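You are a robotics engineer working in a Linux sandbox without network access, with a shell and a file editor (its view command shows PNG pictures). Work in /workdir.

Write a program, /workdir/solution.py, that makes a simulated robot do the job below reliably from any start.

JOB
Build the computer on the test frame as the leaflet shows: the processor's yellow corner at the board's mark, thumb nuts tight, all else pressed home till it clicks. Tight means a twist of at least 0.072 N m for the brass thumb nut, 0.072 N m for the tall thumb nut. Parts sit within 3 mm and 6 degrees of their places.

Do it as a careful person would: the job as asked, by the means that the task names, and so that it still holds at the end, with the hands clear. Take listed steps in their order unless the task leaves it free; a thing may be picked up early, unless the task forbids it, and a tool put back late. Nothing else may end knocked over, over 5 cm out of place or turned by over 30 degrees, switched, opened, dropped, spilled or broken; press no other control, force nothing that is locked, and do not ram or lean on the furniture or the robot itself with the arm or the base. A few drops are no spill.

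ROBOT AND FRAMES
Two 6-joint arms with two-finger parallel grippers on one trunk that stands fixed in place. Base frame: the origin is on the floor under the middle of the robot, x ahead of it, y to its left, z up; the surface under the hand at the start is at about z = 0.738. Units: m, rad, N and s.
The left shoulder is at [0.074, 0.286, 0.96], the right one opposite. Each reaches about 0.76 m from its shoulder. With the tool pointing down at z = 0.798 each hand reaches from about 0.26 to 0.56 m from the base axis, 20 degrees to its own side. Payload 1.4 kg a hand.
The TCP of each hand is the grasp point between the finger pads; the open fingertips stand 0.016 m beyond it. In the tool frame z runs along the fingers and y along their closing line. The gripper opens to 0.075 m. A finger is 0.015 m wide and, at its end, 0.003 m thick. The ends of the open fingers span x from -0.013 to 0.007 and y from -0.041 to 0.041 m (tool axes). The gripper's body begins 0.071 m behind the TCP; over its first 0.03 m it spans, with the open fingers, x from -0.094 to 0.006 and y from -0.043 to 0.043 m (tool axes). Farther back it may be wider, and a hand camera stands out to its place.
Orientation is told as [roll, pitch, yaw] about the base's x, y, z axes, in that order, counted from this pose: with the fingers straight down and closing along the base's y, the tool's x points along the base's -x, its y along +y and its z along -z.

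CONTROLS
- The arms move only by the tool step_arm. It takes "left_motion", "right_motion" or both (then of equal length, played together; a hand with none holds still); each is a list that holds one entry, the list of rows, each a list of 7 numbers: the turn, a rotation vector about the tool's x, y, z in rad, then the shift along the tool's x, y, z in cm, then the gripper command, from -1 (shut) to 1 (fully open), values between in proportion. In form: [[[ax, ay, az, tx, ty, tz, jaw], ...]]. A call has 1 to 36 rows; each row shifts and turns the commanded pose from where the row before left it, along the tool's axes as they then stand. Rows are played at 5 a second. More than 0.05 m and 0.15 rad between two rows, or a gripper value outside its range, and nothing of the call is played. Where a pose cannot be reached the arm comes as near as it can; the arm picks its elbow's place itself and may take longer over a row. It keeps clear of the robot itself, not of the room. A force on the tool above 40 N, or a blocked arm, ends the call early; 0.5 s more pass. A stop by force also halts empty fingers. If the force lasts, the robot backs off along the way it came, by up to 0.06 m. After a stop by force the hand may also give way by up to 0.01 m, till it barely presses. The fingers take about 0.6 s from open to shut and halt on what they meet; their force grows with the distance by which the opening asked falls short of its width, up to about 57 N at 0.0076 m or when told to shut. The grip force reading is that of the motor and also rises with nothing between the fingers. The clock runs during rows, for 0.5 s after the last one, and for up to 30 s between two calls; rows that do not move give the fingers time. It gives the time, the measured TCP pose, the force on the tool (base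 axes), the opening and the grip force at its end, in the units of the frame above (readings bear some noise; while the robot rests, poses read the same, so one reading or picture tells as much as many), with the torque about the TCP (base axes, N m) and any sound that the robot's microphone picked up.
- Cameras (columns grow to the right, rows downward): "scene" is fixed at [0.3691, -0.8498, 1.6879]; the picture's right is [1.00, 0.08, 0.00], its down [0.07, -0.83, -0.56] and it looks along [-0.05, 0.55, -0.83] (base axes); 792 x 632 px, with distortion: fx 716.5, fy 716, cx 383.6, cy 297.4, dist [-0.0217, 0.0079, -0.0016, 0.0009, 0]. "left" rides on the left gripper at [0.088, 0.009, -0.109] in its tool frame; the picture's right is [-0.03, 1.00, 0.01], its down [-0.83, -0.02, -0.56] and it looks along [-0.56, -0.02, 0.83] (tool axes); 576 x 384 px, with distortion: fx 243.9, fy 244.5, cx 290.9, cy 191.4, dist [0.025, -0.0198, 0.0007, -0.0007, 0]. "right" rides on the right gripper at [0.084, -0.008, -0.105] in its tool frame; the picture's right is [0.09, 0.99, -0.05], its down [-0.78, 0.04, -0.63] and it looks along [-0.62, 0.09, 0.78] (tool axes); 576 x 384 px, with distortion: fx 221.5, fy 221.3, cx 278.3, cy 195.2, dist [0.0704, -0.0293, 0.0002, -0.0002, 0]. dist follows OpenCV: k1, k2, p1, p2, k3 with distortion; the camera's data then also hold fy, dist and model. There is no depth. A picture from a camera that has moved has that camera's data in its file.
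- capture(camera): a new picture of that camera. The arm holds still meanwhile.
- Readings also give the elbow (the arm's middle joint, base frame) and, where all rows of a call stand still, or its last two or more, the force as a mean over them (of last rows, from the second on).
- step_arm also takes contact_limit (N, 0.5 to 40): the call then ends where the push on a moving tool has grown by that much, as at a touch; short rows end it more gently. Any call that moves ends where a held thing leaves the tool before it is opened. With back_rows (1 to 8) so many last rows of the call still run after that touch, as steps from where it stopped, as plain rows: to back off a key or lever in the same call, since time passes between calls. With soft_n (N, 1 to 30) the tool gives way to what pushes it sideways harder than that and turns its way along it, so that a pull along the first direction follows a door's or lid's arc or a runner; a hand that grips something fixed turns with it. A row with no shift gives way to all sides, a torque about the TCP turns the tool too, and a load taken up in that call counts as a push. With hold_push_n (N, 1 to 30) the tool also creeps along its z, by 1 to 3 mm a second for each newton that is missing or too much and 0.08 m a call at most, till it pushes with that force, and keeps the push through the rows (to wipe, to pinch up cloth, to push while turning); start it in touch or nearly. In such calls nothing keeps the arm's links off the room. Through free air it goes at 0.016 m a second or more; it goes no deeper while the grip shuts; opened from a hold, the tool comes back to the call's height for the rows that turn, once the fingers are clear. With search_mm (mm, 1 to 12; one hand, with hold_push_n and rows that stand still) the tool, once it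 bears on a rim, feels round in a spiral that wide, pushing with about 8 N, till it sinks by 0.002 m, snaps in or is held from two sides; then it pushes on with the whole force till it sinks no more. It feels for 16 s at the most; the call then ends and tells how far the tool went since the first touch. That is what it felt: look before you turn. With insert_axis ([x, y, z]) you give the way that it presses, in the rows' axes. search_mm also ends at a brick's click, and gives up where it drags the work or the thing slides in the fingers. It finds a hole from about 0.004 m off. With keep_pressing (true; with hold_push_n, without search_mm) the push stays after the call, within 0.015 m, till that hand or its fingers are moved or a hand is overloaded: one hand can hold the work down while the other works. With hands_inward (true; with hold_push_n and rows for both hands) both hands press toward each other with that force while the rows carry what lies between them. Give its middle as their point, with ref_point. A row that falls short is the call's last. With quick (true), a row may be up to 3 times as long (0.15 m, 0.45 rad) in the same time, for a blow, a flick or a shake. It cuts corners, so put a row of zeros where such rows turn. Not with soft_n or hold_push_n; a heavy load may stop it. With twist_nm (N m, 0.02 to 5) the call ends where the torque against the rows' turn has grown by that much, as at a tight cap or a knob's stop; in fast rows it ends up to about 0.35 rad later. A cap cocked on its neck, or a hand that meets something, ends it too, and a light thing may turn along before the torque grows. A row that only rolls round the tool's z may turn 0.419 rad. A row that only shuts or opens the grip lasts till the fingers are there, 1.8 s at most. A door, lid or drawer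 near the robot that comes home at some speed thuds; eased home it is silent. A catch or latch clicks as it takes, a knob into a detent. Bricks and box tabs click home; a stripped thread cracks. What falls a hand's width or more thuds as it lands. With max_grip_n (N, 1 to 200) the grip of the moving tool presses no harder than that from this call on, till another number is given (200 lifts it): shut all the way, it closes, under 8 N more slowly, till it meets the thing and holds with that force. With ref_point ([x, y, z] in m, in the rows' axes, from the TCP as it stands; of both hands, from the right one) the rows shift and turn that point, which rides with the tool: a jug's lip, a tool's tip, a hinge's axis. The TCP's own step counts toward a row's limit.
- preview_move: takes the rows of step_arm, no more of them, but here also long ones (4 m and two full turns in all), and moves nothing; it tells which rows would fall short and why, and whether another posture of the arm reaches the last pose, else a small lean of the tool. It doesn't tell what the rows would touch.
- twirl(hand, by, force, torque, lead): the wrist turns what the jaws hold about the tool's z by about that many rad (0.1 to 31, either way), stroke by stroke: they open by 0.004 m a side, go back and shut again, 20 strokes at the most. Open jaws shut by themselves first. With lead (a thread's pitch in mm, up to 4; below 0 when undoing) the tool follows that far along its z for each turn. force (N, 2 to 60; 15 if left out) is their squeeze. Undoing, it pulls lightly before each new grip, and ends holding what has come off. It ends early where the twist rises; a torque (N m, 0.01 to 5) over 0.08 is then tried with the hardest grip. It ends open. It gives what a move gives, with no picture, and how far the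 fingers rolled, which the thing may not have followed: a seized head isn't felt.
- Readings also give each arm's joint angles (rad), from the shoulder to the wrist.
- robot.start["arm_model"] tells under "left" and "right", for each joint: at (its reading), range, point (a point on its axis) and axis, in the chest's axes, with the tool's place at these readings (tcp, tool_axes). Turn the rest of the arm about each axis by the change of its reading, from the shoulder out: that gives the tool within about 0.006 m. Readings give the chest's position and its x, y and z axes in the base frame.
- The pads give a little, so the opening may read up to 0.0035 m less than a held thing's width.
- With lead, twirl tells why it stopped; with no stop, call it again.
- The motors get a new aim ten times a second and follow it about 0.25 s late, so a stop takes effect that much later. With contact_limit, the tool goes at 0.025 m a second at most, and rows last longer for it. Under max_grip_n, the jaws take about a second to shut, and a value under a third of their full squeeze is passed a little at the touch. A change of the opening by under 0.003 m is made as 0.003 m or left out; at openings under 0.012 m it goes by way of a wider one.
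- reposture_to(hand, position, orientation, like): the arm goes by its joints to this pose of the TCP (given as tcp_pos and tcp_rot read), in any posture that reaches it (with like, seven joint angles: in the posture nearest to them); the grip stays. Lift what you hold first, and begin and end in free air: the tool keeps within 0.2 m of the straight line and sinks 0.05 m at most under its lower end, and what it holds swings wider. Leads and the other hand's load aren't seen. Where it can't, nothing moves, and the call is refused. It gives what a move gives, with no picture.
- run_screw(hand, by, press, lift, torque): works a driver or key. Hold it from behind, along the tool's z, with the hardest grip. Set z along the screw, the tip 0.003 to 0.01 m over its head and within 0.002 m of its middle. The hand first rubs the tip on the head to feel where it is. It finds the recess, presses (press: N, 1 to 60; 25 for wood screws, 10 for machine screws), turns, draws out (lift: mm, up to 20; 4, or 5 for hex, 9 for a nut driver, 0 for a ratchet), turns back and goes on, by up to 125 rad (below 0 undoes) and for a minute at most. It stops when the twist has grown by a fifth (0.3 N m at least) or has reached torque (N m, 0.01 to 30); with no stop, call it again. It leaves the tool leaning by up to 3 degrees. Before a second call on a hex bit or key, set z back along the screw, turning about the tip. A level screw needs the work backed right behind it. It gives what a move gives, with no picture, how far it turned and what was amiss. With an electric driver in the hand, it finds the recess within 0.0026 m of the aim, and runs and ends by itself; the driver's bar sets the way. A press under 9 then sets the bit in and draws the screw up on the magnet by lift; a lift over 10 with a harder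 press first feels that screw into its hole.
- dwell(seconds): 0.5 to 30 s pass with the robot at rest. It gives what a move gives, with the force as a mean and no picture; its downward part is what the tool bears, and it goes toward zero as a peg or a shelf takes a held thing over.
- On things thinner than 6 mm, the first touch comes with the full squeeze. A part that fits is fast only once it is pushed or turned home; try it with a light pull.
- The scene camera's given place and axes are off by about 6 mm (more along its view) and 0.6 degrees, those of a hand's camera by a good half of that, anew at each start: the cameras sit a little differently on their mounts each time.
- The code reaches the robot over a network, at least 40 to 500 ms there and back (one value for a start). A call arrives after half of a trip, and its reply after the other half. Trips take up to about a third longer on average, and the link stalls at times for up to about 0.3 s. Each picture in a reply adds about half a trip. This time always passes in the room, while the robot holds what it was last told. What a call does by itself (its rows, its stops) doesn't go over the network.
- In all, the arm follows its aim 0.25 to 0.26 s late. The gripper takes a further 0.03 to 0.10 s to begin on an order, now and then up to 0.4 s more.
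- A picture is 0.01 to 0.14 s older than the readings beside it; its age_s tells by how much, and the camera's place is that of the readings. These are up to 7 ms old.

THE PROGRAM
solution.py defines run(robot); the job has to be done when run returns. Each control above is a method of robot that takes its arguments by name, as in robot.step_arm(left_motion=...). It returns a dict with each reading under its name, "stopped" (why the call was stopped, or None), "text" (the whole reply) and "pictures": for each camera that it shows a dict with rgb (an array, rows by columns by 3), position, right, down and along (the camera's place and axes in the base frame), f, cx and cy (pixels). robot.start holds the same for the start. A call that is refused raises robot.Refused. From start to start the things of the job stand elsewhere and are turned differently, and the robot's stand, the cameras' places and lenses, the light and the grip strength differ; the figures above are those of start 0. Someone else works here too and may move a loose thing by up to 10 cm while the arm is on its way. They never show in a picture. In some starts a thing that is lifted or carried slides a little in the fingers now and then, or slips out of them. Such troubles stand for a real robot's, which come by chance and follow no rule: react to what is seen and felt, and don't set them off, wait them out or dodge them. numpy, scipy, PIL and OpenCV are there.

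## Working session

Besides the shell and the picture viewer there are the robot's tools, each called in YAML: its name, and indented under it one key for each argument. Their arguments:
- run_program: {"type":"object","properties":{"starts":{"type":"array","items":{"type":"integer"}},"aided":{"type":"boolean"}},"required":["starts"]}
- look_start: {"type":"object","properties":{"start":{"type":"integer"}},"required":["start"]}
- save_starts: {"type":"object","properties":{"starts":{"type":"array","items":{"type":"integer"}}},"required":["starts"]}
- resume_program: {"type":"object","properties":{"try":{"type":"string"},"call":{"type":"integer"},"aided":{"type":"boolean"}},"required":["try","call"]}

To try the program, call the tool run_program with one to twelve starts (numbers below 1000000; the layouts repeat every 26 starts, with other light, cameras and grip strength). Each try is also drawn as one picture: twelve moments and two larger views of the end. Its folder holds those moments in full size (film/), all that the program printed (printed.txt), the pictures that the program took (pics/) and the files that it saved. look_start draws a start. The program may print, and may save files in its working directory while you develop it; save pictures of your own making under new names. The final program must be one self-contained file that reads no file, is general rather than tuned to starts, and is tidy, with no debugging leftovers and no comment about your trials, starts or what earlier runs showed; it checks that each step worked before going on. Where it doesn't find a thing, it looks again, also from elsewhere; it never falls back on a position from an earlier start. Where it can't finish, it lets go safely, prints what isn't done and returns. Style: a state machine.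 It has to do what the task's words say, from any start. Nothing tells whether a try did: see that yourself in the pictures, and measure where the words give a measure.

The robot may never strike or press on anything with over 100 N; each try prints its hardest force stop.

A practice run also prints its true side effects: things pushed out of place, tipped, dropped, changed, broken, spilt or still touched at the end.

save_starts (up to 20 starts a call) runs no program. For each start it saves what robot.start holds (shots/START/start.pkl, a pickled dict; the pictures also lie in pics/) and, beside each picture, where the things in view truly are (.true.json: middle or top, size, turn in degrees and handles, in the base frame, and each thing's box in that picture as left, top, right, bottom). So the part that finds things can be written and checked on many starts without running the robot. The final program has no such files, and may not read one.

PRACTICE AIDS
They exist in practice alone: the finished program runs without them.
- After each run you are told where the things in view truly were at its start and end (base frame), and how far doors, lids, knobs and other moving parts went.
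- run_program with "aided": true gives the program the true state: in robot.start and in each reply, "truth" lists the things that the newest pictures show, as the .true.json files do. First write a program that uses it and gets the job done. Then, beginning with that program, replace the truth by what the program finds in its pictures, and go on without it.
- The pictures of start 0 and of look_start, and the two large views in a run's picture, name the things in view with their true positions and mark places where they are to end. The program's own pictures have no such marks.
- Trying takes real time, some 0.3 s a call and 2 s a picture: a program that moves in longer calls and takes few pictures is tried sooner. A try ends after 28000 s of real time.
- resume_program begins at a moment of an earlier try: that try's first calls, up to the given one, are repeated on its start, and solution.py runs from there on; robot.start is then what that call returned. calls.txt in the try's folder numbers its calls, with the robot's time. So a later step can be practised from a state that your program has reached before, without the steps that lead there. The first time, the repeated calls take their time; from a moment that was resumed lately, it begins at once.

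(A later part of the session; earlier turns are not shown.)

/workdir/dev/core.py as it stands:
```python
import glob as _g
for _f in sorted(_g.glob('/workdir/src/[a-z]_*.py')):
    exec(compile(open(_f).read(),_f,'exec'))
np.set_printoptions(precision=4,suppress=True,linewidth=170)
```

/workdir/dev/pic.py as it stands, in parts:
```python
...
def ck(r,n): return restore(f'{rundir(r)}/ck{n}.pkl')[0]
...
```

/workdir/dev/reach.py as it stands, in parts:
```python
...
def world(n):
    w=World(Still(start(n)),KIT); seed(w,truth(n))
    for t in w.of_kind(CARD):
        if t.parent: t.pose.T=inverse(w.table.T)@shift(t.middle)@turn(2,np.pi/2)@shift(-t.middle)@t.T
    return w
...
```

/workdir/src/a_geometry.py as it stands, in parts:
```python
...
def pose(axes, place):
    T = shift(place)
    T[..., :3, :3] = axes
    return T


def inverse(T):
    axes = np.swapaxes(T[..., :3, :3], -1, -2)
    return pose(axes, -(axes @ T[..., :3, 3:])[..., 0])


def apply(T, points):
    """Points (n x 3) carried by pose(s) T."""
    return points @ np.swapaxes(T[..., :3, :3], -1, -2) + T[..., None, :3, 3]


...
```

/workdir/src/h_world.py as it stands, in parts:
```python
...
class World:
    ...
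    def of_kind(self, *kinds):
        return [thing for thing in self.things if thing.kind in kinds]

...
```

```bash
cd /workdir && cat src/i_motion.py src/j_transfer.py
```

```text
# ---------------------------------------------------------------------------------------------
# Keeping clear of things, travelling, and choosing from where to look
# ---------------------------------------------------------------------------------------------

CHEST_BEAM = np.array([[-0.1, -0.45, 0.79], [0.17, 0.45, 0.85]])
FINGER_ROWS = [(14.7, -5.8, 5.3, 1.3, 1.3), (11, -7.5, 5.3, 1.5, 1.5), (5, -10.6, 5.2, 1.9, 1.9), (-1, -15.3, 5, 2.4, 2.4),
               (-8, -20.6, 4.4, 3.3, 3), (-16, -28.5, 3.8, 4.6, 3.8), (-26, -41, 2, 7.8, 5.7), (-39, -57, 0, 12, 8)]
HAND_BLOCKS = np.array([[[-50, -42, -43], [8, 42, 16]], [[-98, -48, -210], [8, 48, -43]], [[8, -25, -140], [110, 25, -92]]]) * MM


def hand_balls(arm, opening):
    """Middles and radii of balls that cover a hand, in the tool's axes."""
    balls = [(x, side * (opening / MM / 2 + y), z, radius) for z, x0, x1, y, radius in FINGER_ROWS
             for x in np.linspace(x0, x1, 5) for side in (-1, 1)]
    balls += [(x, y, z, 15) for x in (-84, -58, -33, -8) for y in (-32, 0, 32) for z in (-60, -88) if y or z < -70]
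    balls += [(-44, 0, z, 40) for z in (-120, -155, -190)]
    camera = arm.mount.T[:3, 3] / MM + (6, 0, -8)
    balls += [(*camera, 20), (*(camera - (30, 0, 5)), 12), (*(camera - (60, 0, 10)), 12)]
    return np.array(balls) * MM


def part_balls(shape):
    """Points all over the underside and the top of a part's bounding box."""
    counts = np.ceil((shape.high - shape.low) / 0.02).astype(int) + 1
    axes = [np.linspace(*span) for span in zip(shape.low, shape.high, counts)]
    return np.array([(*point, 0) for point in itertools.product(*axes)])


class Clutter:
    """The table, what else its chart shows, and sets of blocks, each set with its pose."""

    def __init__(self, level, groups, chart=None):
        self.level, self.groups, self.chart = level, groups, chart

    @classmethod
    def around(cls, world, arm=None, but=()):
        """All that is in the way of an arm; given none, the other hand is left out."""
        groups = [(np.eye(4), CHEST_BEAM[None])]
        groups += [(thing.T, thing.shape.blocks) for thing in world.known(but) if thing.parent is not arm]
        if arm:
            other = world.other(arm)
            forearm = other.footing().T @ link_poses(other.hand, other.q)[2]
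            groups += [(other.T, HAND_BLOCKS + [[-0.02], [0.02]]), (forearm, np.array([[[-0.07, -0.08, -0.05], [0.32, 0.08, 0.13]]]))]
        return cls(world.level, groups, world.chart)

    def gap(self, poses, balls, enough=0.03):
        """For each pose, the least distance of balls that ride on it from the clutter."""
        middles = apply(poses, balls[:, :3])
        radii = np.broadcast_to(balls[:, 3], middles.shape[:-1])
        gaps = np.minimum(middles[..., 2] - self.level - radii, enough)
        if self.chart:
            gaps = np.minimum(gaps, self.chart.to_strange[self.chart.cells(middles)] - radii)
        for T, blocks in self.groups:
            local = (middles - T[:3, 3]) @ T[:3, :3]
            near = np.maximum(blocks[:, 0].min(0) - local, local - blocks[:, 1].max(0)).max(-1) - radii < gaps
            points, least = local[near], np.inf
            for low, high in blocks if len(points) else ():
                outside = np.maximum(low - points, points - high)
                least = np.minimum(least, norm(np.maximum(outside, 0)) + np.minimum(outside.max(-1), 0))
            gaps[near] = np.minimum(gaps[near], least - radii[near])
        return gaps.min(-1)


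def load_balls(world, arm):
    balls, held = hand_balls(arm, arm.opening), world.held_by(arm)
    if held:
        points = part_balls(held.shape)
        balls = np.vstack([balls, np.c_[apply(held.pose.T, points[:, :3]), points[:, 3]]])
    return balls


def inward(arm, T):
    return unit((SHOULDER[arm.hand] - T[..., :3, 3]) * (1, 1, 0))


def lifted(arm, T, height):
    """T raised to a height, and drawn toward the shoulder as far as the arm's reach makes necessary."""
    rise = max(height - T[2, 3], 0)
    for share, back in itertools.product((1, 0.6, 0.3), (0, 0.02, 0.04, 0.07, -0.03)):
        above = shift(share * rise * UP + back * inward(arm, T)) @ T
        if abs(back) <= 0.6 * share * rise and arm.room(above) > 0.015:
            return above
    return arm.nearest(raised(T, rise))


def travel(world, arm, goal):
    """Take the hand to a pose by the lowest way that is clear."""
    clutter, balls, start = Clutter.around(world, arm), load_balls(world, arm), arm.T
    ends = clutter.gap(np.array([start, goal]), balls)
    best, best_gap, bulge = None, -np.inf, np.clip(2 - abs(np.linspace(-2, 2, 25)), 0, 1)[:, None]
    for tuck, height in itertools.product((0, 0.07, 0.14), world.level + np.array([0, 0.1, 0.14, 0.19, 0.25, 0.32])):
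        up, over = lifted(arm, start, height), lifted(arm, goal, height)
        across = arm.pose_at(np.linspace(arm.angles(up), arm.angles(over), 25))
        across = arm.nearest(shift(tuck * bulge * inward(arm, across)) @ across)
        length = norm(np.diff(apply(across, balls[:, :3]), axis=0)).sum(0).max()
        spare = clutter.gap(across, balls).min() - min(0.025, ends.min() - 0.004 + 0.1 * length)
        if spare > best_gap:
            best, best_gap = [up, *across[3:-1:3], over] if tuck else [up, over], spare
        if spare >= 0:
            break
    if best_gap < -0.022:
        raise Setback(f"no clear way for the {arm.hand} hand")
    *way, over = best
    eased = arm.pose_at(arm.angles(over) + np.clip(arm.angles(way[-1]) - arm.angles(over), -0.03, 0.03))
    arm.follow([*straight(start, way[0], 0.025), *way, eased, *straight(over, goal, 0.025), goal])


def park(world, arm):
    """Take a hand out of the way, to its own side."""
    outward = np.sign(SHOULDER[arm.hand][1])
    rest = shift(SHOULDER[arm.hand]) @ turn(2, outward) @ shift((0.22, 0, 0.03)) @ DOWN
    if norm(arm.T[:3, 3] - rest[:3, 3]) > 0.03:
        travel(world, arm, rest)


def make_way(world, arm, goal):
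    """Park the other hand if it is anywhere near this one's way to a pose."""
    other = world.other(arm)
    way = arm.pose_at(np.linspace(arm.angles(arm.T), arm.angles(goal), 8))[:, :2, 3]
    reaching = np.linspace(SHOULDER[other.hand], other.T[:3, 3], 8)[:, :2]
    if norm(way[:, None] - reaching).min() < 0.27:
        park(world, other)


def go(world, arm, goal):
    make_way(world, arm, goal)
    travel(world, arm, goal)


def vantage(world, arm, point, distance, preference):
    """The best pose from which a hand's camera has a point in clear view, and its cost.

    preference gives the cost of each direction of view."""
    leans = turn(1, -np.arange(-30, 61, 15) * DEG)[:, None] @ turn(0, np.array([0, -0.4, 0.4]))
    hands = (yaws(24)[:, None] @ leans.reshape(-1, 4, 4) @ DOWN).reshape(-1, 4, 4)
    cameras = hands @ arm.mount.T
    directions = cameras[:, :3, :3] @ unit(np.array([0, -0.33, 1]))
    stretches = np.array([1, 1.2, 1.45, 1.75, 2.1])[:, None]
    poses = shift(point - cameras[:, :3, 3] - distance * stretches[..., None] * directions) @ hands
    way = abs(arm.angles(poses) - arm.q) @ np.array([0.3, 0.1, 0.1, 0.1, 0.3, 0.1])
    costs = np.where(arm.room(poses) > 0.1, preference(directions) + 2 * (stretches - 1) + way, np.inf).ravel()
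    poses, order = poses.reshape(-1, 4, 4), np.argsort(costs)[:np.isfinite(costs).sum()]
    clutter, balls = Clutter.around(world), load_balls(world, arm)
    for batch in np.array_split(order, len(order) // 50 + 1):
        for k in batch[clutter.gap(poses[batch], balls) > 0.022]:
            yield poses[k], costs[k]


# ---------------------------------------------------------------------------------------------
# Choosing hand and grasp, and where to set a part down when one grasp cannot do it all
# ---------------------------------------------------------------------------------------------

STAND_OFF, ARMS_LENGTH, LEG_COST = 0.035, 0.07, 2.5
ORIENTATIONS = Rotation.from_quat(np.random.default_rng(0).normal(size=(1500, 4))).as_matrix()


def backed_off(poses, distance=STAND_OFF):
    """Where a hand comes from to take hold, and goes to after letting go: back along the fingers, and up."""
    return shift(distance * unit(UP - poses[..., :3, 2])) @ poses


def gape(world, grasp, skew=0.0):
    """How far the jaws open to pass over a part that is skewed against them by some angle."""
    return min(round(grasp.width * world.size / np.cos(skew) + 0.022 * np.tan(skew) + 0.009, 3), FULL_OPENING)


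class Leg:
    """What one hand does with a part. It takes the part turned some way round, with the hand off the grasp by a
    misfit. It brings the part to a station, to a meeting with the other hand's grasp, or some way round to its seat."""

    def __init__(self, arm, grasp, turned=UPRIGHT, misfit=UPRIGHT):
        self.arm, self.grasp, self.turned, self.misfit = arm, grasp, turned, misfit
        self.station = self.meeting = self.taker = self.way = None


class Grips:
    """The cost of holding a part with each arm and grasp, for any poses of the part."""

    def __init__(self, world, thing, grasps=None):
        self.world, self.thing, self.grasps = world, thing, grasps or thing.kind.grasps
        self.tools = np.array([grasp.tool(world.size) for grasp in self.grasps])
        if isinstance(thing.parent, Arm):
            self.tools[self.grasps.index(thing.grasp)] = inverse(thing.pose.T)
        self.clutter = Clutter.around(world, but=[thing])
        own = np.array([[grasp.cost + thing.failures[arm.hand, grasp] for grasp in self.grasps] for arm in world.arms])
        self.own = self.by_clearance(self.tools[None], own[None], Clutter(-np.inf, [(np.eye(4), thing.shape.blocks)]))[0]

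    def by_reach(self, hands):
        """Costs by pose, arm and grasp, of hand poses given by pose and grasp."""
        lean, slant = angle_from_up(-hands[..., :3, 2]), abs(hands[..., 2, 1])
        costs = np.stack([np.where((lean < 1.2) & (slant < 0.65), lean ** 2 + 4 * slant, np.inf)] * 2, 1) + self.own
        for a, arm in enumerate(self.world.arms):
            for height in (0, 0.025):
                p, g = np.nonzero(np.isfinite(costs[:, a]))
                room = arm.room(raised(hands[p, g], height))
                costs[p, a, g] += np.where(room > 0.03, 5 * np.maximum(0.25 - room, 0), np.inf)
        return costs

    def by_clearance(self, hands, costs, clutter, skew=0.0):
        """These costs, raised where the hand comes close to clutter."""
        costs, openings = costs.copy(), np.array([gape(self.world, grasp, skew) for grasp in self.grasps])
        for (a, arm), opening in itertools.product(enumerate(self.world.arms), np.unique(openings)):
            balls = hand_balls(arm, opening)
            balls[:, 3] += 0.03 * np.maximum(-balls[:, 2], 0)
            pairs = np.argwhere(np.isfinite(costs[:, a]) & (openings == opening))
            for p, g in (batch.T for batch in np.array_split(pairs, len(pairs) // 1000 + 1)):
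                gap = clutter.gap(hands[p, g], balls, 0.002)
                if clutter is self.clutter:
                    gap = np.minimum(gap, clutter.gap(backed_off(hands[p, g], 0.02), balls, 0.002))
                costs[p, a, g] += np.where(gap > -0.001, 400 * (0.002 - gap), np.inf)
        return costs

    def at(self, T):
        """Costs by arm and grasp of holding the part in a pose, and the ways round that cost least."""
        hands = (T @ self.thing.kind.turns)[:, None] @ self.tools
        costs = self.by_clearance(hands, self.by_reach(hands), self.clutter)
        return costs.min(0), self.thing.kind.turns[costs.argmin(0)]

    def taking(self):
        """Like at(), for the part as it lies, with the misfits that the closing jaws put right."""
        hands = (self.thing.T @ self.thing.kind.turns)[:, None] @ self.tools
        bites = shift(np.array([grasp.bite for grasp in self.grasps]))
        pivots, wide = shift((hands @ bites)[..., :3, 3]), np.array([grasp.width > 0.025 for grasp in self.grasps])
        best, turned, misfits = np.full(self.own.shape, np.inf), *np.zeros((2, *self.own.shape, 4, 4))
        if isinstance(self.thing.parent, Arm):
            best[self.world.arms.index(self.thing.parent), self.grasps.index(self.thing.grasp)] = 0
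            return best, turned + UPRIGHT, misfits + UPRIGHT
        for skew, side in itertools.product(np.arange(0, 36, 7) * DEG, (1, -1)):
            if self.thing.kind is MEMORY and angle_from_up(self.thing.T[:3, 2]) < 0.5:
                skewed = hands @ bites @ turn(0, side * skew) @ inverse(bites)
            else:
                skewed = pivots @ turn(2, side * skew) @ inverse(pivots) @ hands
            costs = self.by_reach(skewed) + 12 * skew + np.where(wide & (skew > 0.3), np.inf, 0)
            costs = self.by_clearance(skewed, np.where(costs < best, costs, np.inf), self.clutter, skew)
            better, way = costs.min(0) < best, costs.argmin(0)
            best[better], turned[better] = costs.min(0)[better], self.thing.kind.turns[way][better]
            misfits[better] = (inverse(hands) @ skewed)[way, np.arange(len(wide))][better]
        return best, turned, misfits


def free_spots(world, thing, shunned=()):
    """Places on the table with room for a part, spread out, the roomiest first. shunned: circles to keep out of."""
    spots = np.array(list(itertools.product(np.arange(0.2, 0.66, 0.02), np.arange(-0.6, 0.61, 0.02), [world.level + 0.01])))
    clutter, chart = Clutter.around(world, but=[thing]), world.chart
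    clutter.level = -np.inf
    room = np.minimum(clutter.gap(shift(spots), np.zeros((1, 4)), 0.2), chart.to_edge[chart.cells(spots)])
    for middle, radius in shunned:
        room = np.minimum(room, norm(spots[:, :2] - middle[:2]) - radius)
    room = np.minimum(room - thing.shape.radius, 0.06) - 0.02 * norm(spots[:, :2] - (0.36, 0))
    chosen = []
    for spot in spots[np.argsort(-room)[:(room > 0.012).sum()]]:
        if all(norm(spot - other) > 0.03 + 0.15 * norm(spot[:2] - (0.36, 0)) for other in chosen):
            chosen.append(spot)
    return np.array(chosen[:16]).reshape(-1, 3)


def stations(world, thing, shunned=()):
    """Poses in which a part may be set down on the table."""
    shape, poses = thing.shape, []
    for spot, rest in itertools.product(free_spots(world, thing, shunned), thing.kind.rests[list(thing.kind.stable)]):
        height = world.level - ((shape.corners - shape.middle) @ rest[2, :3]).min()
        ways = yaws(12)[:max(12 // len(thing.kind.turns), 1) if rest[2, 2] > 0.9 else 12]
        poses += list(shift((*spot[:2], height)) @ ways @ rest @ shift(-shape.middle))
    return poses


@functools.cache
def passing_costs(world, kind):
    """Costs, by the left hand's grasp and the right hand's, of passing a part from one to the other."""
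    tools = np.array([grasp.tool(world.size) for grasp in kind.grasps])
    openings = np.array([gape(world, grasp) for grasp in kind.grasps])
    facing = tools[:, :3, 2] @ tools[:, :3, 2].T
    gaps = np.zeros_like(facing)
    for left, right in itertools.product(np.unique(openings), repeat=2):
        blocks, balls = np.vstack([Shape(finger_solids(left)).blocks, HAND_BLOCKS[1:]]), hand_balls(world.arms[1], right)
        balls[:, 3] += 0.15 * np.maximum(-balls[:, 2], 0)
        for g in np.flatnonzero(openings == left):
            others = (openings == right) & (facing[g] < 0.6)
            gaps[g, others] = Clutter(-np.inf, [(tools[g], blocks)]).gap(tools[others], balls, 0.012)
    return np.where(gaps > 0.003, LEG_COST + 150 * (0.012 - gaps) + (facing + 0.2) ** 2, np.inf)


def meeting(world, thing, grasps):
    """A pose in the air in which both hands can hold a part, the left and the right with these grasps."""
    places = [(x, y, world.level + z) for x in (0.3, 0.37) for y in (-0.1, 0, 0.1) for z in (0.16, 0.21)]
    poses = (shift(places)[:, None] @ pose(ORIENTATIONS, np.zeros((len(ORIENTATIONS), 3))) @ shift(-thing.shape.middle)).reshape(-1, 4, 4)
    costs, clutter = np.zeros(len(poses)), Clutter.around(world, but=[thing])
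    for arm, grasp in zip(world.arms, grasps):
        hands = poses @ grasp.tool(world.size)
        room = np.minimum(arm.room(hands), arm.room(hands @ shift((0, 0, -ARMS_LENGTH))))
        costs += np.where(room > 0.15, 4 * np.maximum(0.5 - room, 0), np.inf) + (1 + (hands @ arm.mount.T)[:, 2, 2]) ** 2
    for k in np.argsort(costs)[:min(np.isfinite(costs).sum(), 40)]:
        if all(clutter.gap(poses[k] @ grasp.tool(world.size) @ shift([(0, 0, 0), (0, 0, -ARMS_LENGTH)]), hand_balls(arm, 0.03)).min() > 0.025
               for arm, grasp in zip(world.arms, grasps)):
            return poses[k], costs[k]
    return None, np.inf


class Route:
    """The cheapest way to bring a part to a pose; given none, to any place that is not shunned.

    A hold is an arm with a grasp, numbered arm by arm. The hold changes at stations on the table or from hand to
    hand; each such change is checked in full only once it is part of the cheapest way."""

    def __init__(self, world, thing, goal, shunned=()):
        self.world, self.thing, self.goal, self.grips = world, thing, goal, Grips(world, thing)
        self.taking, self.turned, self.misfits = self.grips.taking()
        self.ending, self.ways = self.grips.at(goal) if goal is not None else (np.full_like(self.taking, np.inf), None)
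        self.count = len(self.grips.grasps)
        if isinstance(thing.parent, Arm) and thing.failures[thing.parent.hand, thing.grasp] >= 2:
            self.ending[self.taking == 0] += 4 * LEG_COST
        roundabout = not (self.taking + self.ending).min() < self.taking.min() + self.ending.min() + LEG_COST
        self.places = stations(world, thing, shunned) if roundabout else []
        turns = thing.kind.turns[::len(thing.kind.turns) // 12 or 1]
        self.holding = np.array([self.grips.by_reach((T @ turns)[:, None] @ self.grips.tools).min(0).ravel() for T in self.places]
                                + [np.full(2 * self.count, np.inf)])
        self.passing = np.full((2 * self.count, 2 * self.count), np.inf)
        if roundabout and thing.kind.handed:
            costs = passing_costs(world, thing.kind) + (self.grips.own[0][:, None] + self.grips.own[1]) / 4
            self.passing[:self.count, self.count:], self.passing[self.count:, :self.count] = costs, costs.T
        self.station_ways, self.meetings = {}, {}

    def cheapest(self):
        """The holds of the cheapest way, each with the station at which it ends, if at any."""
        onward, choices = self.ending.ravel(), []
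        for _ in range(4):
            leaving = self.holding + onward if self.goal is not None else np.zeros_like(self.holding)
            options = np.vstack([self.holding + leaving.min(1)[:, None] + LEG_COST, self.passing + onward[:, None], self.ending.ravel()])
            onward = options.min(0)
            choices.insert(0, (options.argmin(0), leaving.argmin(1)))
        hold, way = (self.taking.ravel() + onward).argmin(), []
        self.cost = self.taking.ravel()[hold] + onward[hold]
        for chosen, leavers in choices if np.isfinite(self.cost) else ():
            station = chosen[hold] if chosen[hold] < len(self.holding) else None
            way.append((hold, station))
            hold = chosen[hold] - len(self.holding) if station is None else leavers[station]
            if hold == 2 * self.count or (station is not None and self.goal is None):
                return way
        return way + [(hold, None)] if way else []

    def checked(self, way):
        """Whether all changes of hold on a way have been checked. If not, the first that was not is checked now."""
        for (hold, station), (after, _) in zip(way, way[1:] + [(None, None)]):
            if station is not None and station not in self.station_ways:
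                costs, ways = self.grips.at(self.places[station])
                self.holding[station], self.station_ways[station] = costs.ravel(), ways.reshape(-1, 4, 4)
                return False
            if station is None and after is not None and (hold, after) not in self.meetings:
                T, cost = meeting(self.world, self.thing, [self.grips.grasps[k % self.count] for k in sorted((hold, after))])
                self.meetings[hold, after] = self.meetings[after, hold] = T
                self.passing[[hold, after], [after, hold]] += max(cost - 1.5, 0) / 2
                return False
        return True

    def first_leg(self):
        way = self.cheapest()
        while not self.checked(way):
            way = self.cheapest()
        if not way:
            return None
        (hold, station), grasps = way[0], self.grips.grasps
        a, g = divmod(hold, self.count)
        self.thing.note = '%.1f ' % self.cost + ''.join('LR'[k // self.count] + '%.0f' % (grasps[k % self.count].lean / DEG) + str((grasps[k % self.count].point * 1e3).round().astype(int).tolist()).replace(' ', '') + ('=' if s is None else '_') for k, s in way) + ('~%.0f' % (norm(to_twist(self.misfits[a, g])[:3]) / DEG)).replace('~0', '')  #DBG
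        leg = Leg(self.world.arms[a], grasps[g], self.turned[a, g], self.misfits[a, g])
        if station is not None:
            leg.station = self.places[station] @ self.station_ways[station][hold]
        elif len(way) > 1:
            leg.meeting, leg.taker = self.meetings[hold, way[1][0]], grasps[way[1][0] % self.count]
        else:
            leg.way = self.ways[a, g]
        return leg
```

```bash
cd /workdir && cat src/k_finding.py; cat solution.py; cat dev/mock.py tools/brief.py tools/log.py tools/mv.py tools/pecks.py; grep -n "^def \|^class " src/a_geometry.py src/b_solids.py src/d_vision.py
```

```text
# ---------------------------------------------------------------------------------------------
# Finding the parts and the free table
# ---------------------------------------------------------------------------------------------

class Sighting:
    """A place in a view that looks like a part of some kind, lying in the pose `rest`."""

    def __init__(self, world, view, kind, rest, wobble):
        self.view, self.rest, self.wobble = view, rest, wobble
        shape, others, eye = kind.shape.scaled(world.size), world.bodies(view), inverse(view.arm.camera().T)
        self.place, step = apply(rest, shape.middle[None])[0], shape.radius / MM / 8 + 1
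        self.extent = np.cov(apply(rest, shape.corners).T)
        doubt = play(rest, shift(self.place), (2 + wobble, 2 + wobble, 6), (step, step, 4))
        pixels = step * MM * view.focal[0] / norm((eye @ rest)[:3, 3])
        self.fit = Fit(view, shape, eye @ rest, doubt, others, [reach for reach in (20, 10, 5) if reach < 2.5 * pixels] + [3, 2])
        self.colour = colour_match(view, shape, self.fit.pose, others) if self.fit.quality > 0.3 else 0
        self.score = self.fit.quality * self.colour * min(self.fit.length / 50, 1) ** 0.5


def spot(world, view, things, strayed):
    """The likeliest sightings of parts of one kind. One that has strayed may lie in any way, off its holder,
    or askew on top of other things."""
    kind, count = things[0].kind, len(things) + 1
    for thing in things:
        if thing.hint is not None and apply(thing.hint, thing.shape.corners)[:, 2].min() > world.level + 0.015:
            yield Sighting(world, view, kind, thing.hint, 8)
    open_pixels = view.uncovered(world.bodies(view, [thing for thing in world.known() if thing.kind in (TRAY, CARRIER)]))
    ground = view.wooden(view.features) | (open_pixels > view.uncovered(world.bodies(view)))
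    rests = {kind.perch: range(kind.usual_rests)} | ({0.0: range(len(kind.rests))} if strayed else {})
    for perch, numbers in rests.items():
        poses = likely_poses(view, view.arm.camera().T, kind, world.size, numbers, world.level + perch * world.size, open_pixels, ground)
        for rest in itertools.islice(poses, count * len(numbers)):
            yield Sighting(world, view, kind, rest, kind.wobble)


def strongest_group(world, sightings):
    """The sightings that agree on the likeliest pose, the best first; their weight; and those of other places."""
    places, extents = np.array([s.place for s in sightings]), np.array([s.extent.ravel() for s in sightings])
    doubts = np.array([np.trace(world.belief.covariance(world.seen_from(s.view, world.belief.certain(s.rest)).J)[3:, 3:])
                       for s in sightings])
    together = norm(places[:, None] - places) < 0.008 + 2 * np.sqrt(doubts[:, None] + doubts)
    alike = together & (norm(extents[:, None] - extents) < 0.5 * norm(extents)) & (abs(places[:, None, 2] - places[:, 2]) < 0.003)
    weights = alike @ np.array([sighting.score ** 2 for sighting in sightings])
    group = sorted(itertools.compress(sightings, alike[weights.argmax()]), key=lambda sighting: -sighting.score)
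    return group, np.sqrt(weights.max()), list(itertools.compress(sightings, ~together[weights.argmax()]))


def adopt(world, thing, group):
    """Take a group of sightings for a thing. Yields views with fits that agree on the thing's axes."""
    thing.attach(world.table, world.table.placed() @ (inverse(world.table.T) @ group[0].rest))
    tilt = thing.kind.wobble
    thing.pose.loosen(thing.play(shift(thing.middle), (tilt, tilt, 20), (60, 60, 0.4 + tilt / 5)))
    thing.evidence[:] = 0
    labels = (thing.lookalikes[:, None] @ thing.kind.turns).reshape(-1, 4, 4)
    for sighting in group:
        view, angles = sighting.view, norm(to_twist(inverse(thing.T) @ sighting.rest @ labels)[:, :3])
        fit = Fit(view, thing.shape, sighting.fit.pose @ labels[angles.argmin()], thing.play(shift(thing.middle), 2, 4),
                  world.bodies(view, [thing]))
        if angles.min() < 0.4 and fit.quality > 0.35:
            yield view, thing, fit


def confirm(world, thing, views):
    """Views with fits that bear a newly found thing out; none if most views deny it."""
    seen, denials = [], 0
    for view in views:
        doubt, others = thing.play(shift(thing.middle), 1.5, 3), world.bodies(view, [thing])
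        fit = Fit(view, thing.shape, inverse(view.arm.camera().T) @ thing.T, doubt, others)
        if fit.length > 15 and fit.quality > 0.4:
            seen.append((view, thing, world.tell_apart(view, thing, fit, doubt, others)))
        denials += fit.length > 40 and fit.quality < 0.25
    return seen if len(seen) > denials else []


def discover(world, views, wanted, strayed=False):
    """Look in pictures for those of some things that are missing, and learn the arms' errors on the way."""
    def measure():
        for view, thing, fit in fits:
            seen = world.seen_from(view, thing.placed())
            fit.resize(thing.shape)
            J, miss, information = world.reading(seen, fit)
            yield J, miss, blunted(information, play(seen.T, np.eye(4), 0.2, 1))

    missing = {kind: [thing for thing in wanted if thing.kind is kind and not thing.parent] for kind in KIT}
    spotted = {kind: [sighting for view in views for sighting in spot(world, view, things, strayed) if sighting.score > 0.1]
               for kind, things in missing.items() if things}
    fits, found = [], []
    for kind, sightings in spotted.items():
        for thing in missing[kind]:
            group, weight, sightings = strongest_group(world, sightings) if sightings else ([], 0, [])
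            thing.weight = weight  #DBG
            if weight > 0.2:
                found.append(thing)
                fits += adopt(world, thing, group)
        kind.next = strongest_group(world, sightings)[1] if sightings else 0  #DBG
    world.belief.adjust(measure)
    fits = []
    for thing in found:
        confirmed = confirm(world, thing, views)
        fits += confirmed
        thing.parent = thing.parent if confirmed else None
    world.belief.P = world.belief.adjust(measure)
    for thing in found:
        if thing.kind is PROCESSOR and thing.parent and thing.T[2, 3] > world.level + 0.006:
            world.of_kind(CARRIER)[0].attach(world.table, thing.placed() @ world.sized((0, 0, -11.2)))


class Chart:
    """Map of the table top: how far each place is from its edge, and from anything large that is not a part."""

    CELL, CORNER, SHAPE = 0.01, np.array([-0.2, -1.1]), (160, 220)

    def __init__(self, world, views):
        places = np.argwhere(np.ones(self.SHAPE)) * self.CELL + self.CORNER
        looks, votes = np.zeros((2, *self.SHAPE))
        for view in views:
            seen = apply(inverse(view.arm.camera().T), np.c_[places, np.full(len(places), world.level)])
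            cells = view.cells(view.project(seen).reshape(*self.SHAPE, 2))
            shown = view.uncovered(world.bodies(view))[cells]
            looks += shown
            votes += shown * view.wooden(view.features[cells])
        wood = np.uint8(votes > 0.3 * looks)
        _, pieces, sizes, _ = cv2.connectedComponentsWithStats(cv2.erode(wood, np.ones((3, 3))))
        largest = np.argwhere(pieces == 1 + sizes[1:, cv2.CC_STAT_AREA].argmax())
        parts = np.transpose(self.cells(np.array([thing.middle for thing in world.known()])))
        top = cv2.fillConvexPoly(np.zeros_like(wood), cv2.convexHull(np.int32(np.vstack([largest, parts])[:, ::-1])), 1)
        strange = cv2.morphologyEx(top * (1 - wood) * (looks > 0), cv2.MORPH_OPEN, cv2.getStructuringElement(cv2.MORPH_ELLIPSE, (7, 7)))
        strange = cv2.dilate(strange, np.ones((5, 5))) * (1 - wood) * (looks > 0)
        self.to_edge, self.to_strange = ((cv2.distanceTransform(mask, cv2.DIST_L2, 5) - 0.5) * self.CELL for mask in (top, 1 - strange))

    def cells(self, points):
        whole = np.clip((points[..., :2] - self.CORNER) / self.CELL + 0.5, 0, np.array(self.SHAPE) - 1).astype(int)
        return whole[..., 0], whole[..., 1]
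import sys; sys.path[:0]=['/workdir/dev']
from run import *
def hook(b,state):
    if state is State.CHOOSE:
        for s in b.seats[1:5]+b.seats[8:10]: s.done=True
    if b.seat and (b.seat.setbacks>3 or state is State.FINISH) and not any(b.world.held_by(a) for a in b.world.arms) and not b.seat.done: b.seat.done=True; b.seat.setbacks=0; print('SKIP'); return State.CHOOSE
def run(robot): drive(robot,hook)
"""kinematic stand-in for the robot: catches Python errors before a real try"""
import sys; sys.path[:0]=['/workdir/dev','/workdir/tools','/workdir']
import run as R
from run import *
from truth import truth,start
from plan import fake_chart
class Mock:
    class Refused(Exception): pass
    def __init__(s,n):
        s.start=dict(start(n)); s.start['truth']=truth(n); s.r=dict(s.start); s.r['text']=''; s.r['stopped']=None
        s.T={h:pose(Rotation.from_euler('xyz',s.r[h+'_tcp_rot']).as_matrix(),s.r[h+'_tcp_pos'])@DOWN for h in SHOULDER}; s.w=None
    def reply(s,h):
        q,room=joints_for(h,s.T[h])
        if s.w: a=s.w.arms[h=='right']; q=q-a.effort/STIFFNESS; q=np.clip(a.q,q-a.band(q)*(not a.effort.any()),q+a.band(q)*(not a.effort.any()))
        s.r[h+'_joint angles']=np.insert(q*JOINT_SIGNS[h]+JOINT_ZEROS,2,0); T=tool_pose(h,q)@DOWN; s.r[h+'_tcp_pos']=T[:3,3]; s.r[h+'_tcp_rot']=Rotation.from_matrix(T[:3,:3]).as_euler('xyz'); return dict(s.r)
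    def step_arm(s,**k):
        h='left' if 'left_motion' in k else 'right'
        for r in k[h+'_motion'][0]:
            assert norm(np.array(r[:3]))<(.45 if k.get('quick') else .15) and norm(np.array(r[3:6]))<5; s.T[h]=s.T[h]@from_twist(np.r_[r[:3],np.array(r[3:6])/100]); s.r['clock']+=.2
        s.r['clock']+=.8; s.r[h+'_opening']=(r[6]+1)/2*.075 or .012; return s.reply(h)
    def reposture_to(s,hand,position,orientation,like): s.T[hand]=pose(Rotation.from_euler('xyz',orientation).as_matrix(),position)@DOWN; return s.reply(hand)
    def capture(s,camera): return dict(pictures=s.start['pictures'],truth=[])
if __name__=='__main__':
    import shutil; shutil.rmtree('/tmp/mock',True); os.makedirs('/tmp/mock'); os.chdir('/tmp/mock'); m=Mock(int(sys.argv[1]))
    def discover(w,views,things,*a,**k):
        for t in things:
            if not t.parent and t.hint is not None: t.parent=w.table; t.weight=1
        if m.w: return
        m.w=w; seed(w,m.start['truth'])
        for t in w.of_kind(CARD):
            if t.parent: t.pose.T=inverse(w.table.T)@shift(t.middle)@turn(2,np.pi/2)@shift(-t.middle)@t.T
        for t in w.things:
            t.evidence[1:]=-999
            if not t.parent and t.kind is STICK: t.attach(w.table,w.belief.certain(shift((.36,.5,w.level))))
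    class C(Chart):
        def __init__(s,w,views): fake_chart(w); s.__dict__=w.chart.__dict__; s.__class__=w.chart.__class__
    core.discover=discover; core.Chart.__init__=lambda s,w,v:(fake_chart(w),s.__dict__.update(w.chart.__dict__))[1]; World.see_fingers=lambda *a:None
    core.inspect=core.logged=core.sits=core.clicked=lambda *a:True; World.track=lambda *a,**k:True; core.holding=lambda *a:True
    real=core.height_above; core.height_above=lambda t,T:min(real(t,T),.001)
    if len(sys.argv)<3: core.trace=lambda *a:None
    import solution; solution.run(m)
"""brief.py run... : one line per part"""
import sys,glob,re
for r in sys.argv[1:]:
    d=sorted(glob.glob(f'/workdir/runs/*{r}' if '_' in r else f'/workdir/runs/*_start{r}'))[-1]; out=d[14:]; last=None; pk=[]; F=0
    for l in open(d+'/printed.txt'):
        l=re.sub(' +',' ',l.strip())
        if not l or l[0]=='#': continue
        w=l.replace('[',' ').replace(']',' ').split()
        if w[0]=='peck': pk.append(w[-1].rstrip('.')); continue
        if pk: out+=' pk('+(','.join(pk) if len(pk)<7 else f'{len(pk)}x:'+','.join(pk[:3]+pk[-2:]))+')'; pk=[]
        if w[0]=='press': F=w[1]; continue
        m=re.match(r'@(\d+) t(\d+) real\d+ (\w+) ?([a-z ]*)(.*)',l)
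        if m:
            if F: out+=f' F{F}'; F=0
            if m[3] in('CHOOSE','PLAN'): continue
            if m[4].strip()!=last: out+=f'\nt{m[2]} '+m[4][:6]+':'; last=m[4].strip()
            out+=f' {m[3][:4]}@{m[1]}'+(' '+m[5] if m[5] else '')
        elif w[0]=='sits': x=list(map(float,w[1:])); out+=' s(%.0f°,%.1f,%.1f)'%((x[0]**2+x[1]**2)**.5*.0573,(x[3]**2+x[4]**2)**.5,x[5])
        elif w[0]=='!!': out+=' <'+l.split("[",1)[1][1:-2].replace('heard: ','')[:60]+'>'
        elif w[0]=='stroke' and 'op' in w: pass
        else: out+=' {'+l[:70]+'}'
    print(out[:5000])
"""log.py start [from_call [to_call]] : condensed log, looks on one line"""
import sys,glob,re
d=sorted(glob.glob(f'/workdir/runs/*{sys.argv[1]}' if '_' in sys.argv[1] else f'/workdir/runs/*_start{sys.argv[1]}'))[-1]; lo=int(sys.argv[2]) if len(sys.argv)>2 else 0; hi=int(sys.argv[3]) if len(sys.argv)>3 else 1e9
skip=sys.argv[4] if len(sys.argv)>4 else '^$'
n=0; out=d[9:]
for l in open(d+'/printed.txt'):
    l=re.sub(' +',' ',l.strip()).replace('[ ','[').replace(' ]',']').replace('. ',' ').replace('.]',']')
    m=re.match(r'[@#](\d+)',l)
    if m: n=int(m[1])
    if not l or not lo<=n<=hi or re.search(' (CHOOSE|PLAN)',l) or re.search(skip,l): continue
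    out+=(' ' if l[0]=='#' else '\n')+l.replace('; ',',').replace(' q',':').replace(' s','/') if l[0]=='#' else '\n'+l
print(out)
import sys; sys.path[:0]=['/workdir/dev']
from core import *
import glob
r=sys.argv[1]; lo,hi=map(int,sys.argv[2:4]); d=sorted(glob.glob(f'/workdir/runs/*{r}' if '_' in r else f'/workdir/runs/*_start{r}'))[-1]; p0=None; q0=None
for l in open(d+'/moves.txt'):
    w=l.split()
    if not lo<=int(w[0])<=hi: continue
    h='left' if w[1]=='l' else 'right'; q=np.array(w[3:9],float)/1e3; p=tool_pose(h,q)[:3,3]*1e3
    if p0 is None: p0,q0=p,q; print('q',q)
    print(w[0],'%.1f %.1f %.1f'%tuple(p-p0),'dq',*((q-q0)*1e3).round().astype(int),'lag',*w[11:17],*(['b',*w[19:25]] if len(sys.argv)>4 else []),'F',*[round(float(x)) for x in w[-3:]]); q0=q
import sys,glob,re
r=sys.argv[1]; lo,hi=map(int,sys.argv[2:4]); d=sorted(glob.glob(f'/workdir/runs/*{r}' if '_' in r else f'/workdir/runs/*_start{r}'))[-1]; n=0; o=''
for l in open(d+'/printed.txt'):
    l=l.strip(); m=re.match(r'[@#](\d+)',l)
    if m: n=int(m[1])
    if not lo<=n<=hi: continue
    if 'INSERT' in l: o+='\n'+l.split()[0]+' '+l.split()[4]+':'
    if l.startswith('peck'): x=list(map(float,l.replace('[',' ').replace(']',' ').split()[3:])); o+=' (%.0f,%.0f,%.0f°|%.1f,%.1f,%.1f)'%(*[a*.0573 for a in x[:3]],*x[3:])
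print(o.replace('-0,','0,').replace('-0°','0°'))
src/a_geometry.py:20:def turn(axis, angle):
src/a_geometry.py:31:def shift(offset):
src/a_geometry.py:39:def pose(axes, place):
src/a_geometry.py:45:def inverse(T):
src/a_geometry.py:50:def apply(T, points):
src/a_geometry.py:55:def from_twist(twist):
src/a_geometry.py:60:def to_twist(T):
src/a_geometry.py:64:def skew(v):
src/a_geometry.py:68:def adjoint(T):
src/a_geometry.py:76:def norm(v):
src/a_geometry.py:80:def unit(v):
src/a_geometry.py:84:def between(A, B, shares):
src/a_geometry.py:90:def straight(A, B, step):
src/a_geometry.py:97:def raised(T, height):
src/a_geometry.py:101:def yaws(count):
src/a_geometry.py:105:def angle_from_up(direction):
src/b_solids.py:32:class Solid:
src/b_solids.py:53:def prism(outline, z, material):
src/b_solids.py:58:def box(x, y, z, material):
src/b_solids.py:64:def rod(x, y, radius, z, material, sides=12):
src/b_solids.py:72:def about(middle, half):
src/b_solids.py:76:def film(level, layer=1):
src/b_solids.py:81:class Shape:
src/d_vision.py:7:def colour_features(rgb):
src/d_vision.py:12:class View:
src/d_vision.py:94:class Outline:
src/d_vision.py:202:class Fit:
src/d_vision.py:226:def search(view, shape, guess, doubt, others):
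src/d_vision.py:250:def square_grid(count):
src/d_vision.py:255:def telling_materials(shape):
src/d_vision.py:259:def memberships(view, features, materials):
src/d_vision.py:266:def contrast_weights(labels, counted):
src/d_vision.py:275:def stencils(kind, rest, elevation, remoteness):
src/d_vision.py:294:def likely_poses(view, camera, kind, size, rests, level, open_pixels, ground):
src/d_vision.py:335:def pixels_around(view, shape, T):
src/d_vision.py:342:def colour_match(view, shape, T, others):
src/d_vision.py:352:def lookalike_evidence(view, shape, poses, others):
```

```bash
cd /workdir && cat > /tmp/b.py <<'E'
import numpy as np,glob,re
for d in sorted(glob.glob('runs/033_start*')):
    st={}; cur=''
    for l in open(d+'/printed.txt'):
        m=re.match(r'@(\d+) t\d+ real\d+ (\w+) ?([a-z]*)',l)
        if m: st[int(m[1])]=(m[2],m[3])
    ks=sorted(st); rows={}
    for l in open(d+'/moves.txt'):
        w=l.split(); n=int(w[0]); k=max([k for k in ks if k<n] or [ks[0]])
        key=st[k][0] if st[k][0]!='INSERT' else 'I '+st[k][1]
        rows.setdefault(key,[]).append(list(map(int,w[19:25])))
    print(d)
    for k,v in rows.items():
        if k[0:2]=='I ' or k in('SURVEY','TAKE'): v=np.array(v); print(' ',k,len(v),'med',np.median(abs(v),0).astype(int),'max',abs(v).max(0))
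E
python /tmp/b.py; python tools/pecks.py 033_start16 0 2000 | cut -c1-420
```

```text
runs/033_start11
  SURVEY 26 med [0 1 1 1 1 1] max [2 4 7 3 3 3]
  TAKE 115 med [1 3 5 5 1 2] max [ 3 11 22 13  8  6]
  I mainboard 16 med [ 2 12 15  1  4  3] max [ 3 14 23  4  5  3]
  I processor 10 med [1 0 8 6 0 2] max [1 2 9 6 2 2]
  I storage 17 med [1 2 3 4 0 3] max [2 5 3 6 1 4]
  I heat 12 med [ 2 10  1  2  0  2] max [ 2 11  6  3  1  5]
  I cooling 475 med [ 6 15 17 28 27  5] max [ 33  62  41 271  90  26]
  I fan 23 med [ 1  3 10 11  2  3] max [ 2  5 10 12  3  3]
  I memory 186 med [ 1  3 10  7  2  4] max [ 4  6 18 12  5  7]
  I boot 470 med [2 4 2 2 2 1] max [ 6 10  9  9  6  5]
  I network 26 med [3 3 5 0 2 2] max [ 4 10  9  6  3  8]
runs/033_start16
  SURVEY 25 med [0 1 1 1 1 1] max [1 4 3 3 2 2]
  TAKE 171 med [1 2 2 2 2 1] max [ 5  8 12  8  8  7]
  I mainboard 15 med [2 8 7 5 7 1] max [ 2  9  8  6 10  3]
  I processor 24 med [0 3 2 2 3 0] max [1 7 7 7 8 2]
  I storage 19 med [2 5 1 1 2 1] max [2 5 3 5 4 1]
  I heat 17 med [ 2  6 11  5  3  2] max [ 2  8 16  6  3  2]
  I cooling 61 med [0 7 1 4 3 1] max [ 1 10  6  7  5  2]
  I fan 217 med [1 4 4 4 2 1] max [ 3 12 18 22 13 15]
  I memory 71 med [3 7 2 4 4 0] max [3 8 5 9 5 2]
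  I network 76 med [0 3 3 1 2 1] max [4 7 5 7 7 3]
runs/033_start6
  SURVEY 25 med [0 1 2 1 1 1] max [2 3 6 3 3 2]
  TAKE 15 med [0 2 4 2 1 2] max [1 4 7 5 2 3]
  I mainboard 67 med [ 1  8 12 65  5  2] max [  2  15  22 155   9   5]
  I processor 1415 med [ 2  5 23 10  2  5] max [ 6 17 37 21  8 11]

@90 mainboard: (0,0,0°|-0.3,-0.2,1.8)
@123 processor: (0,3,0°|-2.1,-0.1,2.0)
@174 processor: (0,0,0°|-0.1,-0.4,0.2)
@202 storage: (0,0,0°|-0.4,0.2,1.2)
@238 heat: (0,0,0°|-1.1,0.4,-0.3)
@309 cooling: (0,0,0°|-0.3,-1.3,5.1) (0,-1,-1°|0.4,-0.7,4.7) (0,0,0°|3.0,1.2,5.4) (0,0,0°|0.4,-2.1,5.5) (1,1,0°|0.4,1.6,4.4) (1,0,0°|-0.5,0.0,2.6)
@405 fan: (0,1,1°|-2.2,4.2,6.4) (1,0,3°|-0.7,4.2,6.1) (0,0,1°|1.3,2.2,5.7) (0,0,0°|-1.5,0.1,4.4) (0,0,-3°|1.4,-0.8,4.5) (0,1,3°|0.2,1.6,4.9) (0,0,0°|1.2,2.1,5.6) (0,1,0°|-5.7,2.8,5.9) (0,1,-3°|0.8,-0.8,4.4) (0,0,-3°|0.9,-0.8,4.4)
@585 fan:
@621 fan: (0,1,0°|0.9,1.7,5.3) (0,0,0°|0.1,-0.6,2.2)
@699 fan: (0,0,-4°|-0.4,-1.5,-0.5)
@768 memory: (0,0,0°|0.4,0.2,5.3) (0,0,0°|0.5,0.3,4.9) (0,0,0°|0.5,0.3,3.6)
@833 memory: (0,0,-1°|0.2,1.7,6.9) (0,0,0°|-0.3,0.5,6.3) (0,0,0°|-0.9,0.3,3.8)
@978 network: (0,0,0°|1.0,0.9,4.9) (0,0,0°|-1.0,0.8,5.3) (0,0,0°|1.1,0.8,5.0) (0,0,0°|-0.2,-0.1,5.6) (0,0,0°|-1.8,1.3,5.7) (0,0,0°|1.0,1.0,4.9) (0,0,0°|0.2,1.7,1.3)
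```

```bash
cd /workdir && python tools/log.py 033_start16 405 440; python tools/mv.py 033_start16 406 440 b
```

```text
runs/033_start16 #405 r fan g:58/40
@405 t610 real529 INSERT fan guard #408 r mainb:63/8,cooli:59/36,fan g:61/96 #412 r mainb:61/47,cooli:69/3,fan g:66/5 #417 r mainb:64/8,cooli:65/20,fan g:66/5 #426 r mainb:64/19,cooli:54/21,fan g:67/1
peck 0.0 0.0 [7.1 14.6 19.1 -2.2 4.2 6.4] #431 r mainb:64/24,cooli:65/10,fan g:66/2 #436 r mainb:63/7,cooli:58/56,fan g:67/2
q [ 1.013 -0.04   0.261 -0.158  0.026 -0.002]
406 0.0 0.0 0.0 dq 0 0 0 0 0 0 lag 3 -5 7 3 -6 -10 b 0 -7 0 0 -1 2 F 2 -1 1
407 343.8 -383.9 -137.1 dq -323 1092 -1031 -671 196 494 lag 1 22 -9 0 8 5 b -1 -2 -1 1 2 0 F 2 1 1
409 349.7 -389.8 -148.9 dq -26 66 -89 56 43 1 lag -6 26 -39 23 6 -8 b -2 -2 -6 2 2 0 F -6 -5 0
410 349.3 -388.2 -147.9 dq 5 3 -10 5 -10 -5 lag 0 25 -35 24 1 -6 b -2 0 -12 7 2 0 F -3 -2 -1
411 348.9 -386.7 -146.3 dq 0 12 -30 21 9 1 lag 4 14 -10 6 8 -3 b -2 1 -16 10 3 0 F -3 -3 0
413 353.6 -387.8 -144.9 dq -9 26 -55 29 12 10 lag -9 10 3 -6 6 3 b -2 -1 -11 6 3 0 F 4 4 1
414 354.7 -389.2 -145.6 dq -1 -11 25 -19 -9 -7 lag -8 -26 2 -9 -2 -5 b -2 -4 -5 0 2 -1 F 13 9 0
415 359.2 -386.8 -137.2 dq -2 -2 -21 0 4 9 lag -6 -24 5 -7 10 1 b -3 -5 -6 0 3 0 F 11 9 0
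416 355.1 -386.7 -140.5 dq 4 -8 25 -7 0 -5 lag -1 -7 -3 -1 9 -9 b -2 -4 -6 0 3 -1 F 4 5 -1
418 356.9 -387.7 -145.9 dq 3 44 -72 46 -18 19 lag 8 14 -5 6 -6 1 b -2 -4 -8 2 3 -2 F -11 -9 -1
419 354.2 -384.8 -147.2 dq 8 -5 15 -11 -6 -4 lag 1 -24 -3 2 0 -9 b -1 -5 -4 1 2 -3 F 11 8 0
420 355.7 -386.5 -146.3 dq -6 -1 -1 1 8 -1 lag -7 -12 -13 14 9 -7 b -2 -5 -5 2 3 -3 F 7 6 0
421 355.2 -388.0 -147.3 dq -1 1 0 5 -2 -2 lag -7 5 -17 13 1 -1 b -2 -5 -6 4 3 -3 F 5 4 0
422 354.9 -388.6 -148.2 dq 0 1 0 3 -1 5 lag -7 11 -19 10 0 2 b -2 -5 -7 4 3 -3 F -2 -1 0
423 358.7 -387.0 -143.8 dq -2 8 -28 5 1 0 lag -5 2 9 -10 0 -6 b -2 -5 -7 4 3 -3 F 4 3 0
424 355.0 -386.0 -147.2 dq 6 -22 56 -33 -5 -8 lag -1 -14 -3 0 3 -4 b -2 -5 -1 2 3 -3 F 10 9 0
425 352.5 -388.6 -148.7 dq 0 5 -10 23 -2 3 lag -1 34 -4 31 -1 0 b -2 -5 -1 2 3 -3 F 6 4 2
427 356.2 -388.9 -147.2 dq -4 -11 21 -28 -5 -18 lag -10 -27 0 -5 -3 -7 b -2 -5 -1 2 3 -3 F 7 6 -1
428 361.4 -388.1 -139.0 dq -4 -1 -23 3 0 4 lag -7 -27 7 -9 3 -1 b -3 -6 -3 2 3 -3 F -8 -4 -3
429 359.1 -388.7 -141.7 dq 1 -8 24 -10 0 -7 lag -4 -19 5 -2 8 -1 b -3 -6 3 0 3 -3 F 10 8 1
430 357.7 -388.2 -144.6 dq 2 4 2 0 2 7 lag -3 23 -14 16 10 2 b -3 -4 2 1 3 -3 F -12 -10 -2
432 354.2 -386.7 -148.8 dq 4 -6 27 -15 8 10 lag 4 -28 9 -4 6 5 b -3 -2 0 3 3 -3 F 9 6 0
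433 353.2 -387.1 -145.9 dq 2 -12 12 -1 -5 2 lag 3 -18 -2 0 -5 3 b -2 -4 0 4 2 -2 F 8 6 0
434 353.7 -387.8 -147.7 dq 0 4 -2 0 -5 0 lag 3 25 -20 8 0 2 b -2 -1 -3 4 2 -2 F -9 -9 0
435 353.0 -387.4 -149.7 dq 0 7 -7 5 5 2 lag 3 20 -17 9 9 -2 b -2 0 -6 4 2 -2 F -13 -11 0
437 356.5 -388.8 -149.2 dq -10 13 -26 20 36 91 lag -6 26 -29 35 14 10 b -2 0 -7 3 2 -2 F -6 -3 0
438 354.0 -387.2 -149.0 dq 4 20 -44 36 3 3 lag -3 9 7 8 15 9 b -2 1 -12 9 4 0 F 2 2 0
439 353.2 -387.9 -148.8 dq -1 -11 21 -9 5 7 lag 0 -30 11 -4 11 4 b -2 -3 -6 6 5 1 F -4 -3 -2
440 352.7 -386.8 -146.5 dq 2 -5 2 -1 -1 -2 lag 1 -26 8 -2 1 -9 b -2 -4 -4 6 4 0 F 4 3 -1
```

```bash
cd /workdir && python tools/brief.py 033_start6 | cut -c1-600; cat dev/pic.py; cat > /tmp/c.py <<'E'
import sys; sys.path[:0]=['/workdir/dev']
from pic import *
import re,glob
for r in ('033_start6','033_start11','033_start16'):
    ns=[int(m[1]) for l in open(f'/workdir/runs/{r}/printed.txt') if (m:=re.match(r'@(\d+) .*(INSERT|RECOVER) processor',l))][:4]
    for n in ns:
        b=ck(r,n); t=b.world.of_kind(PROCESSOR)[0]
        if isinstance(t.parent,Arm):
            tips=apply(inverse(t.pose.T),np.array([[-6.5,20,16],[6.7,20,16],[-6.5,-20,16],[6.7,-20,16]])*MM)*1e3
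            print(r,n,'lean',round(t.grasp.lean/DEG),'op %.1f'%(t.parent.opening*1e3),'tips z',tips[:,2].round(1),'xy',tips[:,:2].mean(0).round(1))
E
python /tmp/c.py; ls runs/033_start16 | grep -v -E '^(o[0-9]|ck)'
```

```text
033_start6
t0 : SURV@2 {scale 0.942 missing []}
t127 mainbo: TAKE@50 0.0 L0[0,74,21]= INSE@65 pk(10.5,20.1,2.5) CHEC@145 s(1°,1.0,0.4)
t246 proces: TAKE@146 0.2 R0[0,0,1]= INSE@156 pk(14x:2.9,2.9,2.9,2.8,2.9) {insert: the processor does not go into its seat} RECO@327 INSE@334 pk(14x:3,3,3,3.2,2.9) {insert: the processor does not go into its seat} RECO@478 INSE@485 pk(14x:3.1,3.1,3,3.1,3) {insert: the processor does not go into its seat} RECO@643 INSE@650 pk(14x:3,3,3,3.1,3.2) {insert: the processor does not go into its seat} RECO@799 INSE@806 pk(14x:3.2,3.2,3.2,3.2,3.2) {insert: the processor does not go into its seat} RECO@960 INSE@967 pk(14x:3.2,3.2,3.3,3.1,3.1) {insert: the processor does not go into its seat} RECO@1131 IN
import sys; sys.path[:0]=['/workdir/dev','/workdir/tools']
import json,glob
import run as R
from run import *
def rundir(r): return sorted(glob.glob(f'/workdir/runs/*{r}' if '_' in str(r) else f'/workdir/runs/*_start{r}'))[-1]
def pic(r,call):
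    d=rundir(r); caps=[int(l.split()[0]) for l in open(d+'/calls.txt') if 'capture' in l]; k=caps.index(call)+1
    fs=sorted(glob.glob(f'{d}/pics/[0-9][0-9][0-9]_*.png')); fs=[f for f in fs if '/000_' not in f]; f=fs[k-1-(len(caps)-len(fs))]
    p=json.load(open(f[:-4]+'.json')); p['rgb']=cv2.imread(f)[:,:,::-1]; p['hand']=f[:-4].split('_')[-1]; return p
def ck(r,n): return restore(f'{rundir(r)}/ck{n}.pkl')[0]
def opening(r,call,hand):
    o=None
    for l in open(rundir(r)+'/moves.txt'):
        w=l.split()
        if int(w[0])<call and w[1]==hand[0]: o=float(w[w.index('op')+1])*MM
    return o
033_start6 156 lean 0 op 36.7 tips z [-3.2 -3.3 -3.2 -3.2] xy [-0.1 -1.6]
033_start6 327 lean 0 op 36.7 tips z [-3.4 -3.5 -3.4 -3.4] xy [-0.1 -1.6]
033_start6 334 lean 0 op 36.7 tips z [-3.3 -3.4 -3.3 -3.4] xy [-0.1 -1.7]
033_start6 478 lean 0 op 36.7 tips z [-3.5 -3.6 -3.4 -3.6] xy [-0.1 -1.7]
033_start11 103 lean 0 op 38.2 tips z [-1.2 -1.2 -1.4 -1.3] xy [ 0.  -0.1]
033_start16 123 lean 30 op 36.1 tips z [ 5.7 -0.8  5.5 -1. ] xy [-5.  -0.1]
033_start16 138 lean 30 op 36.4 tips z [ 4.9 -0.9  4.7 -1.2] xy [-4.6 -0.1]
033_start16 174 lean 20 op 36.1 tips z [ 3.9 -0.6  4.1 -0.4] xy [0.  4.7]
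calls.txt
film
film.png
moves.txt
pics
printed.txt
solution.py
```

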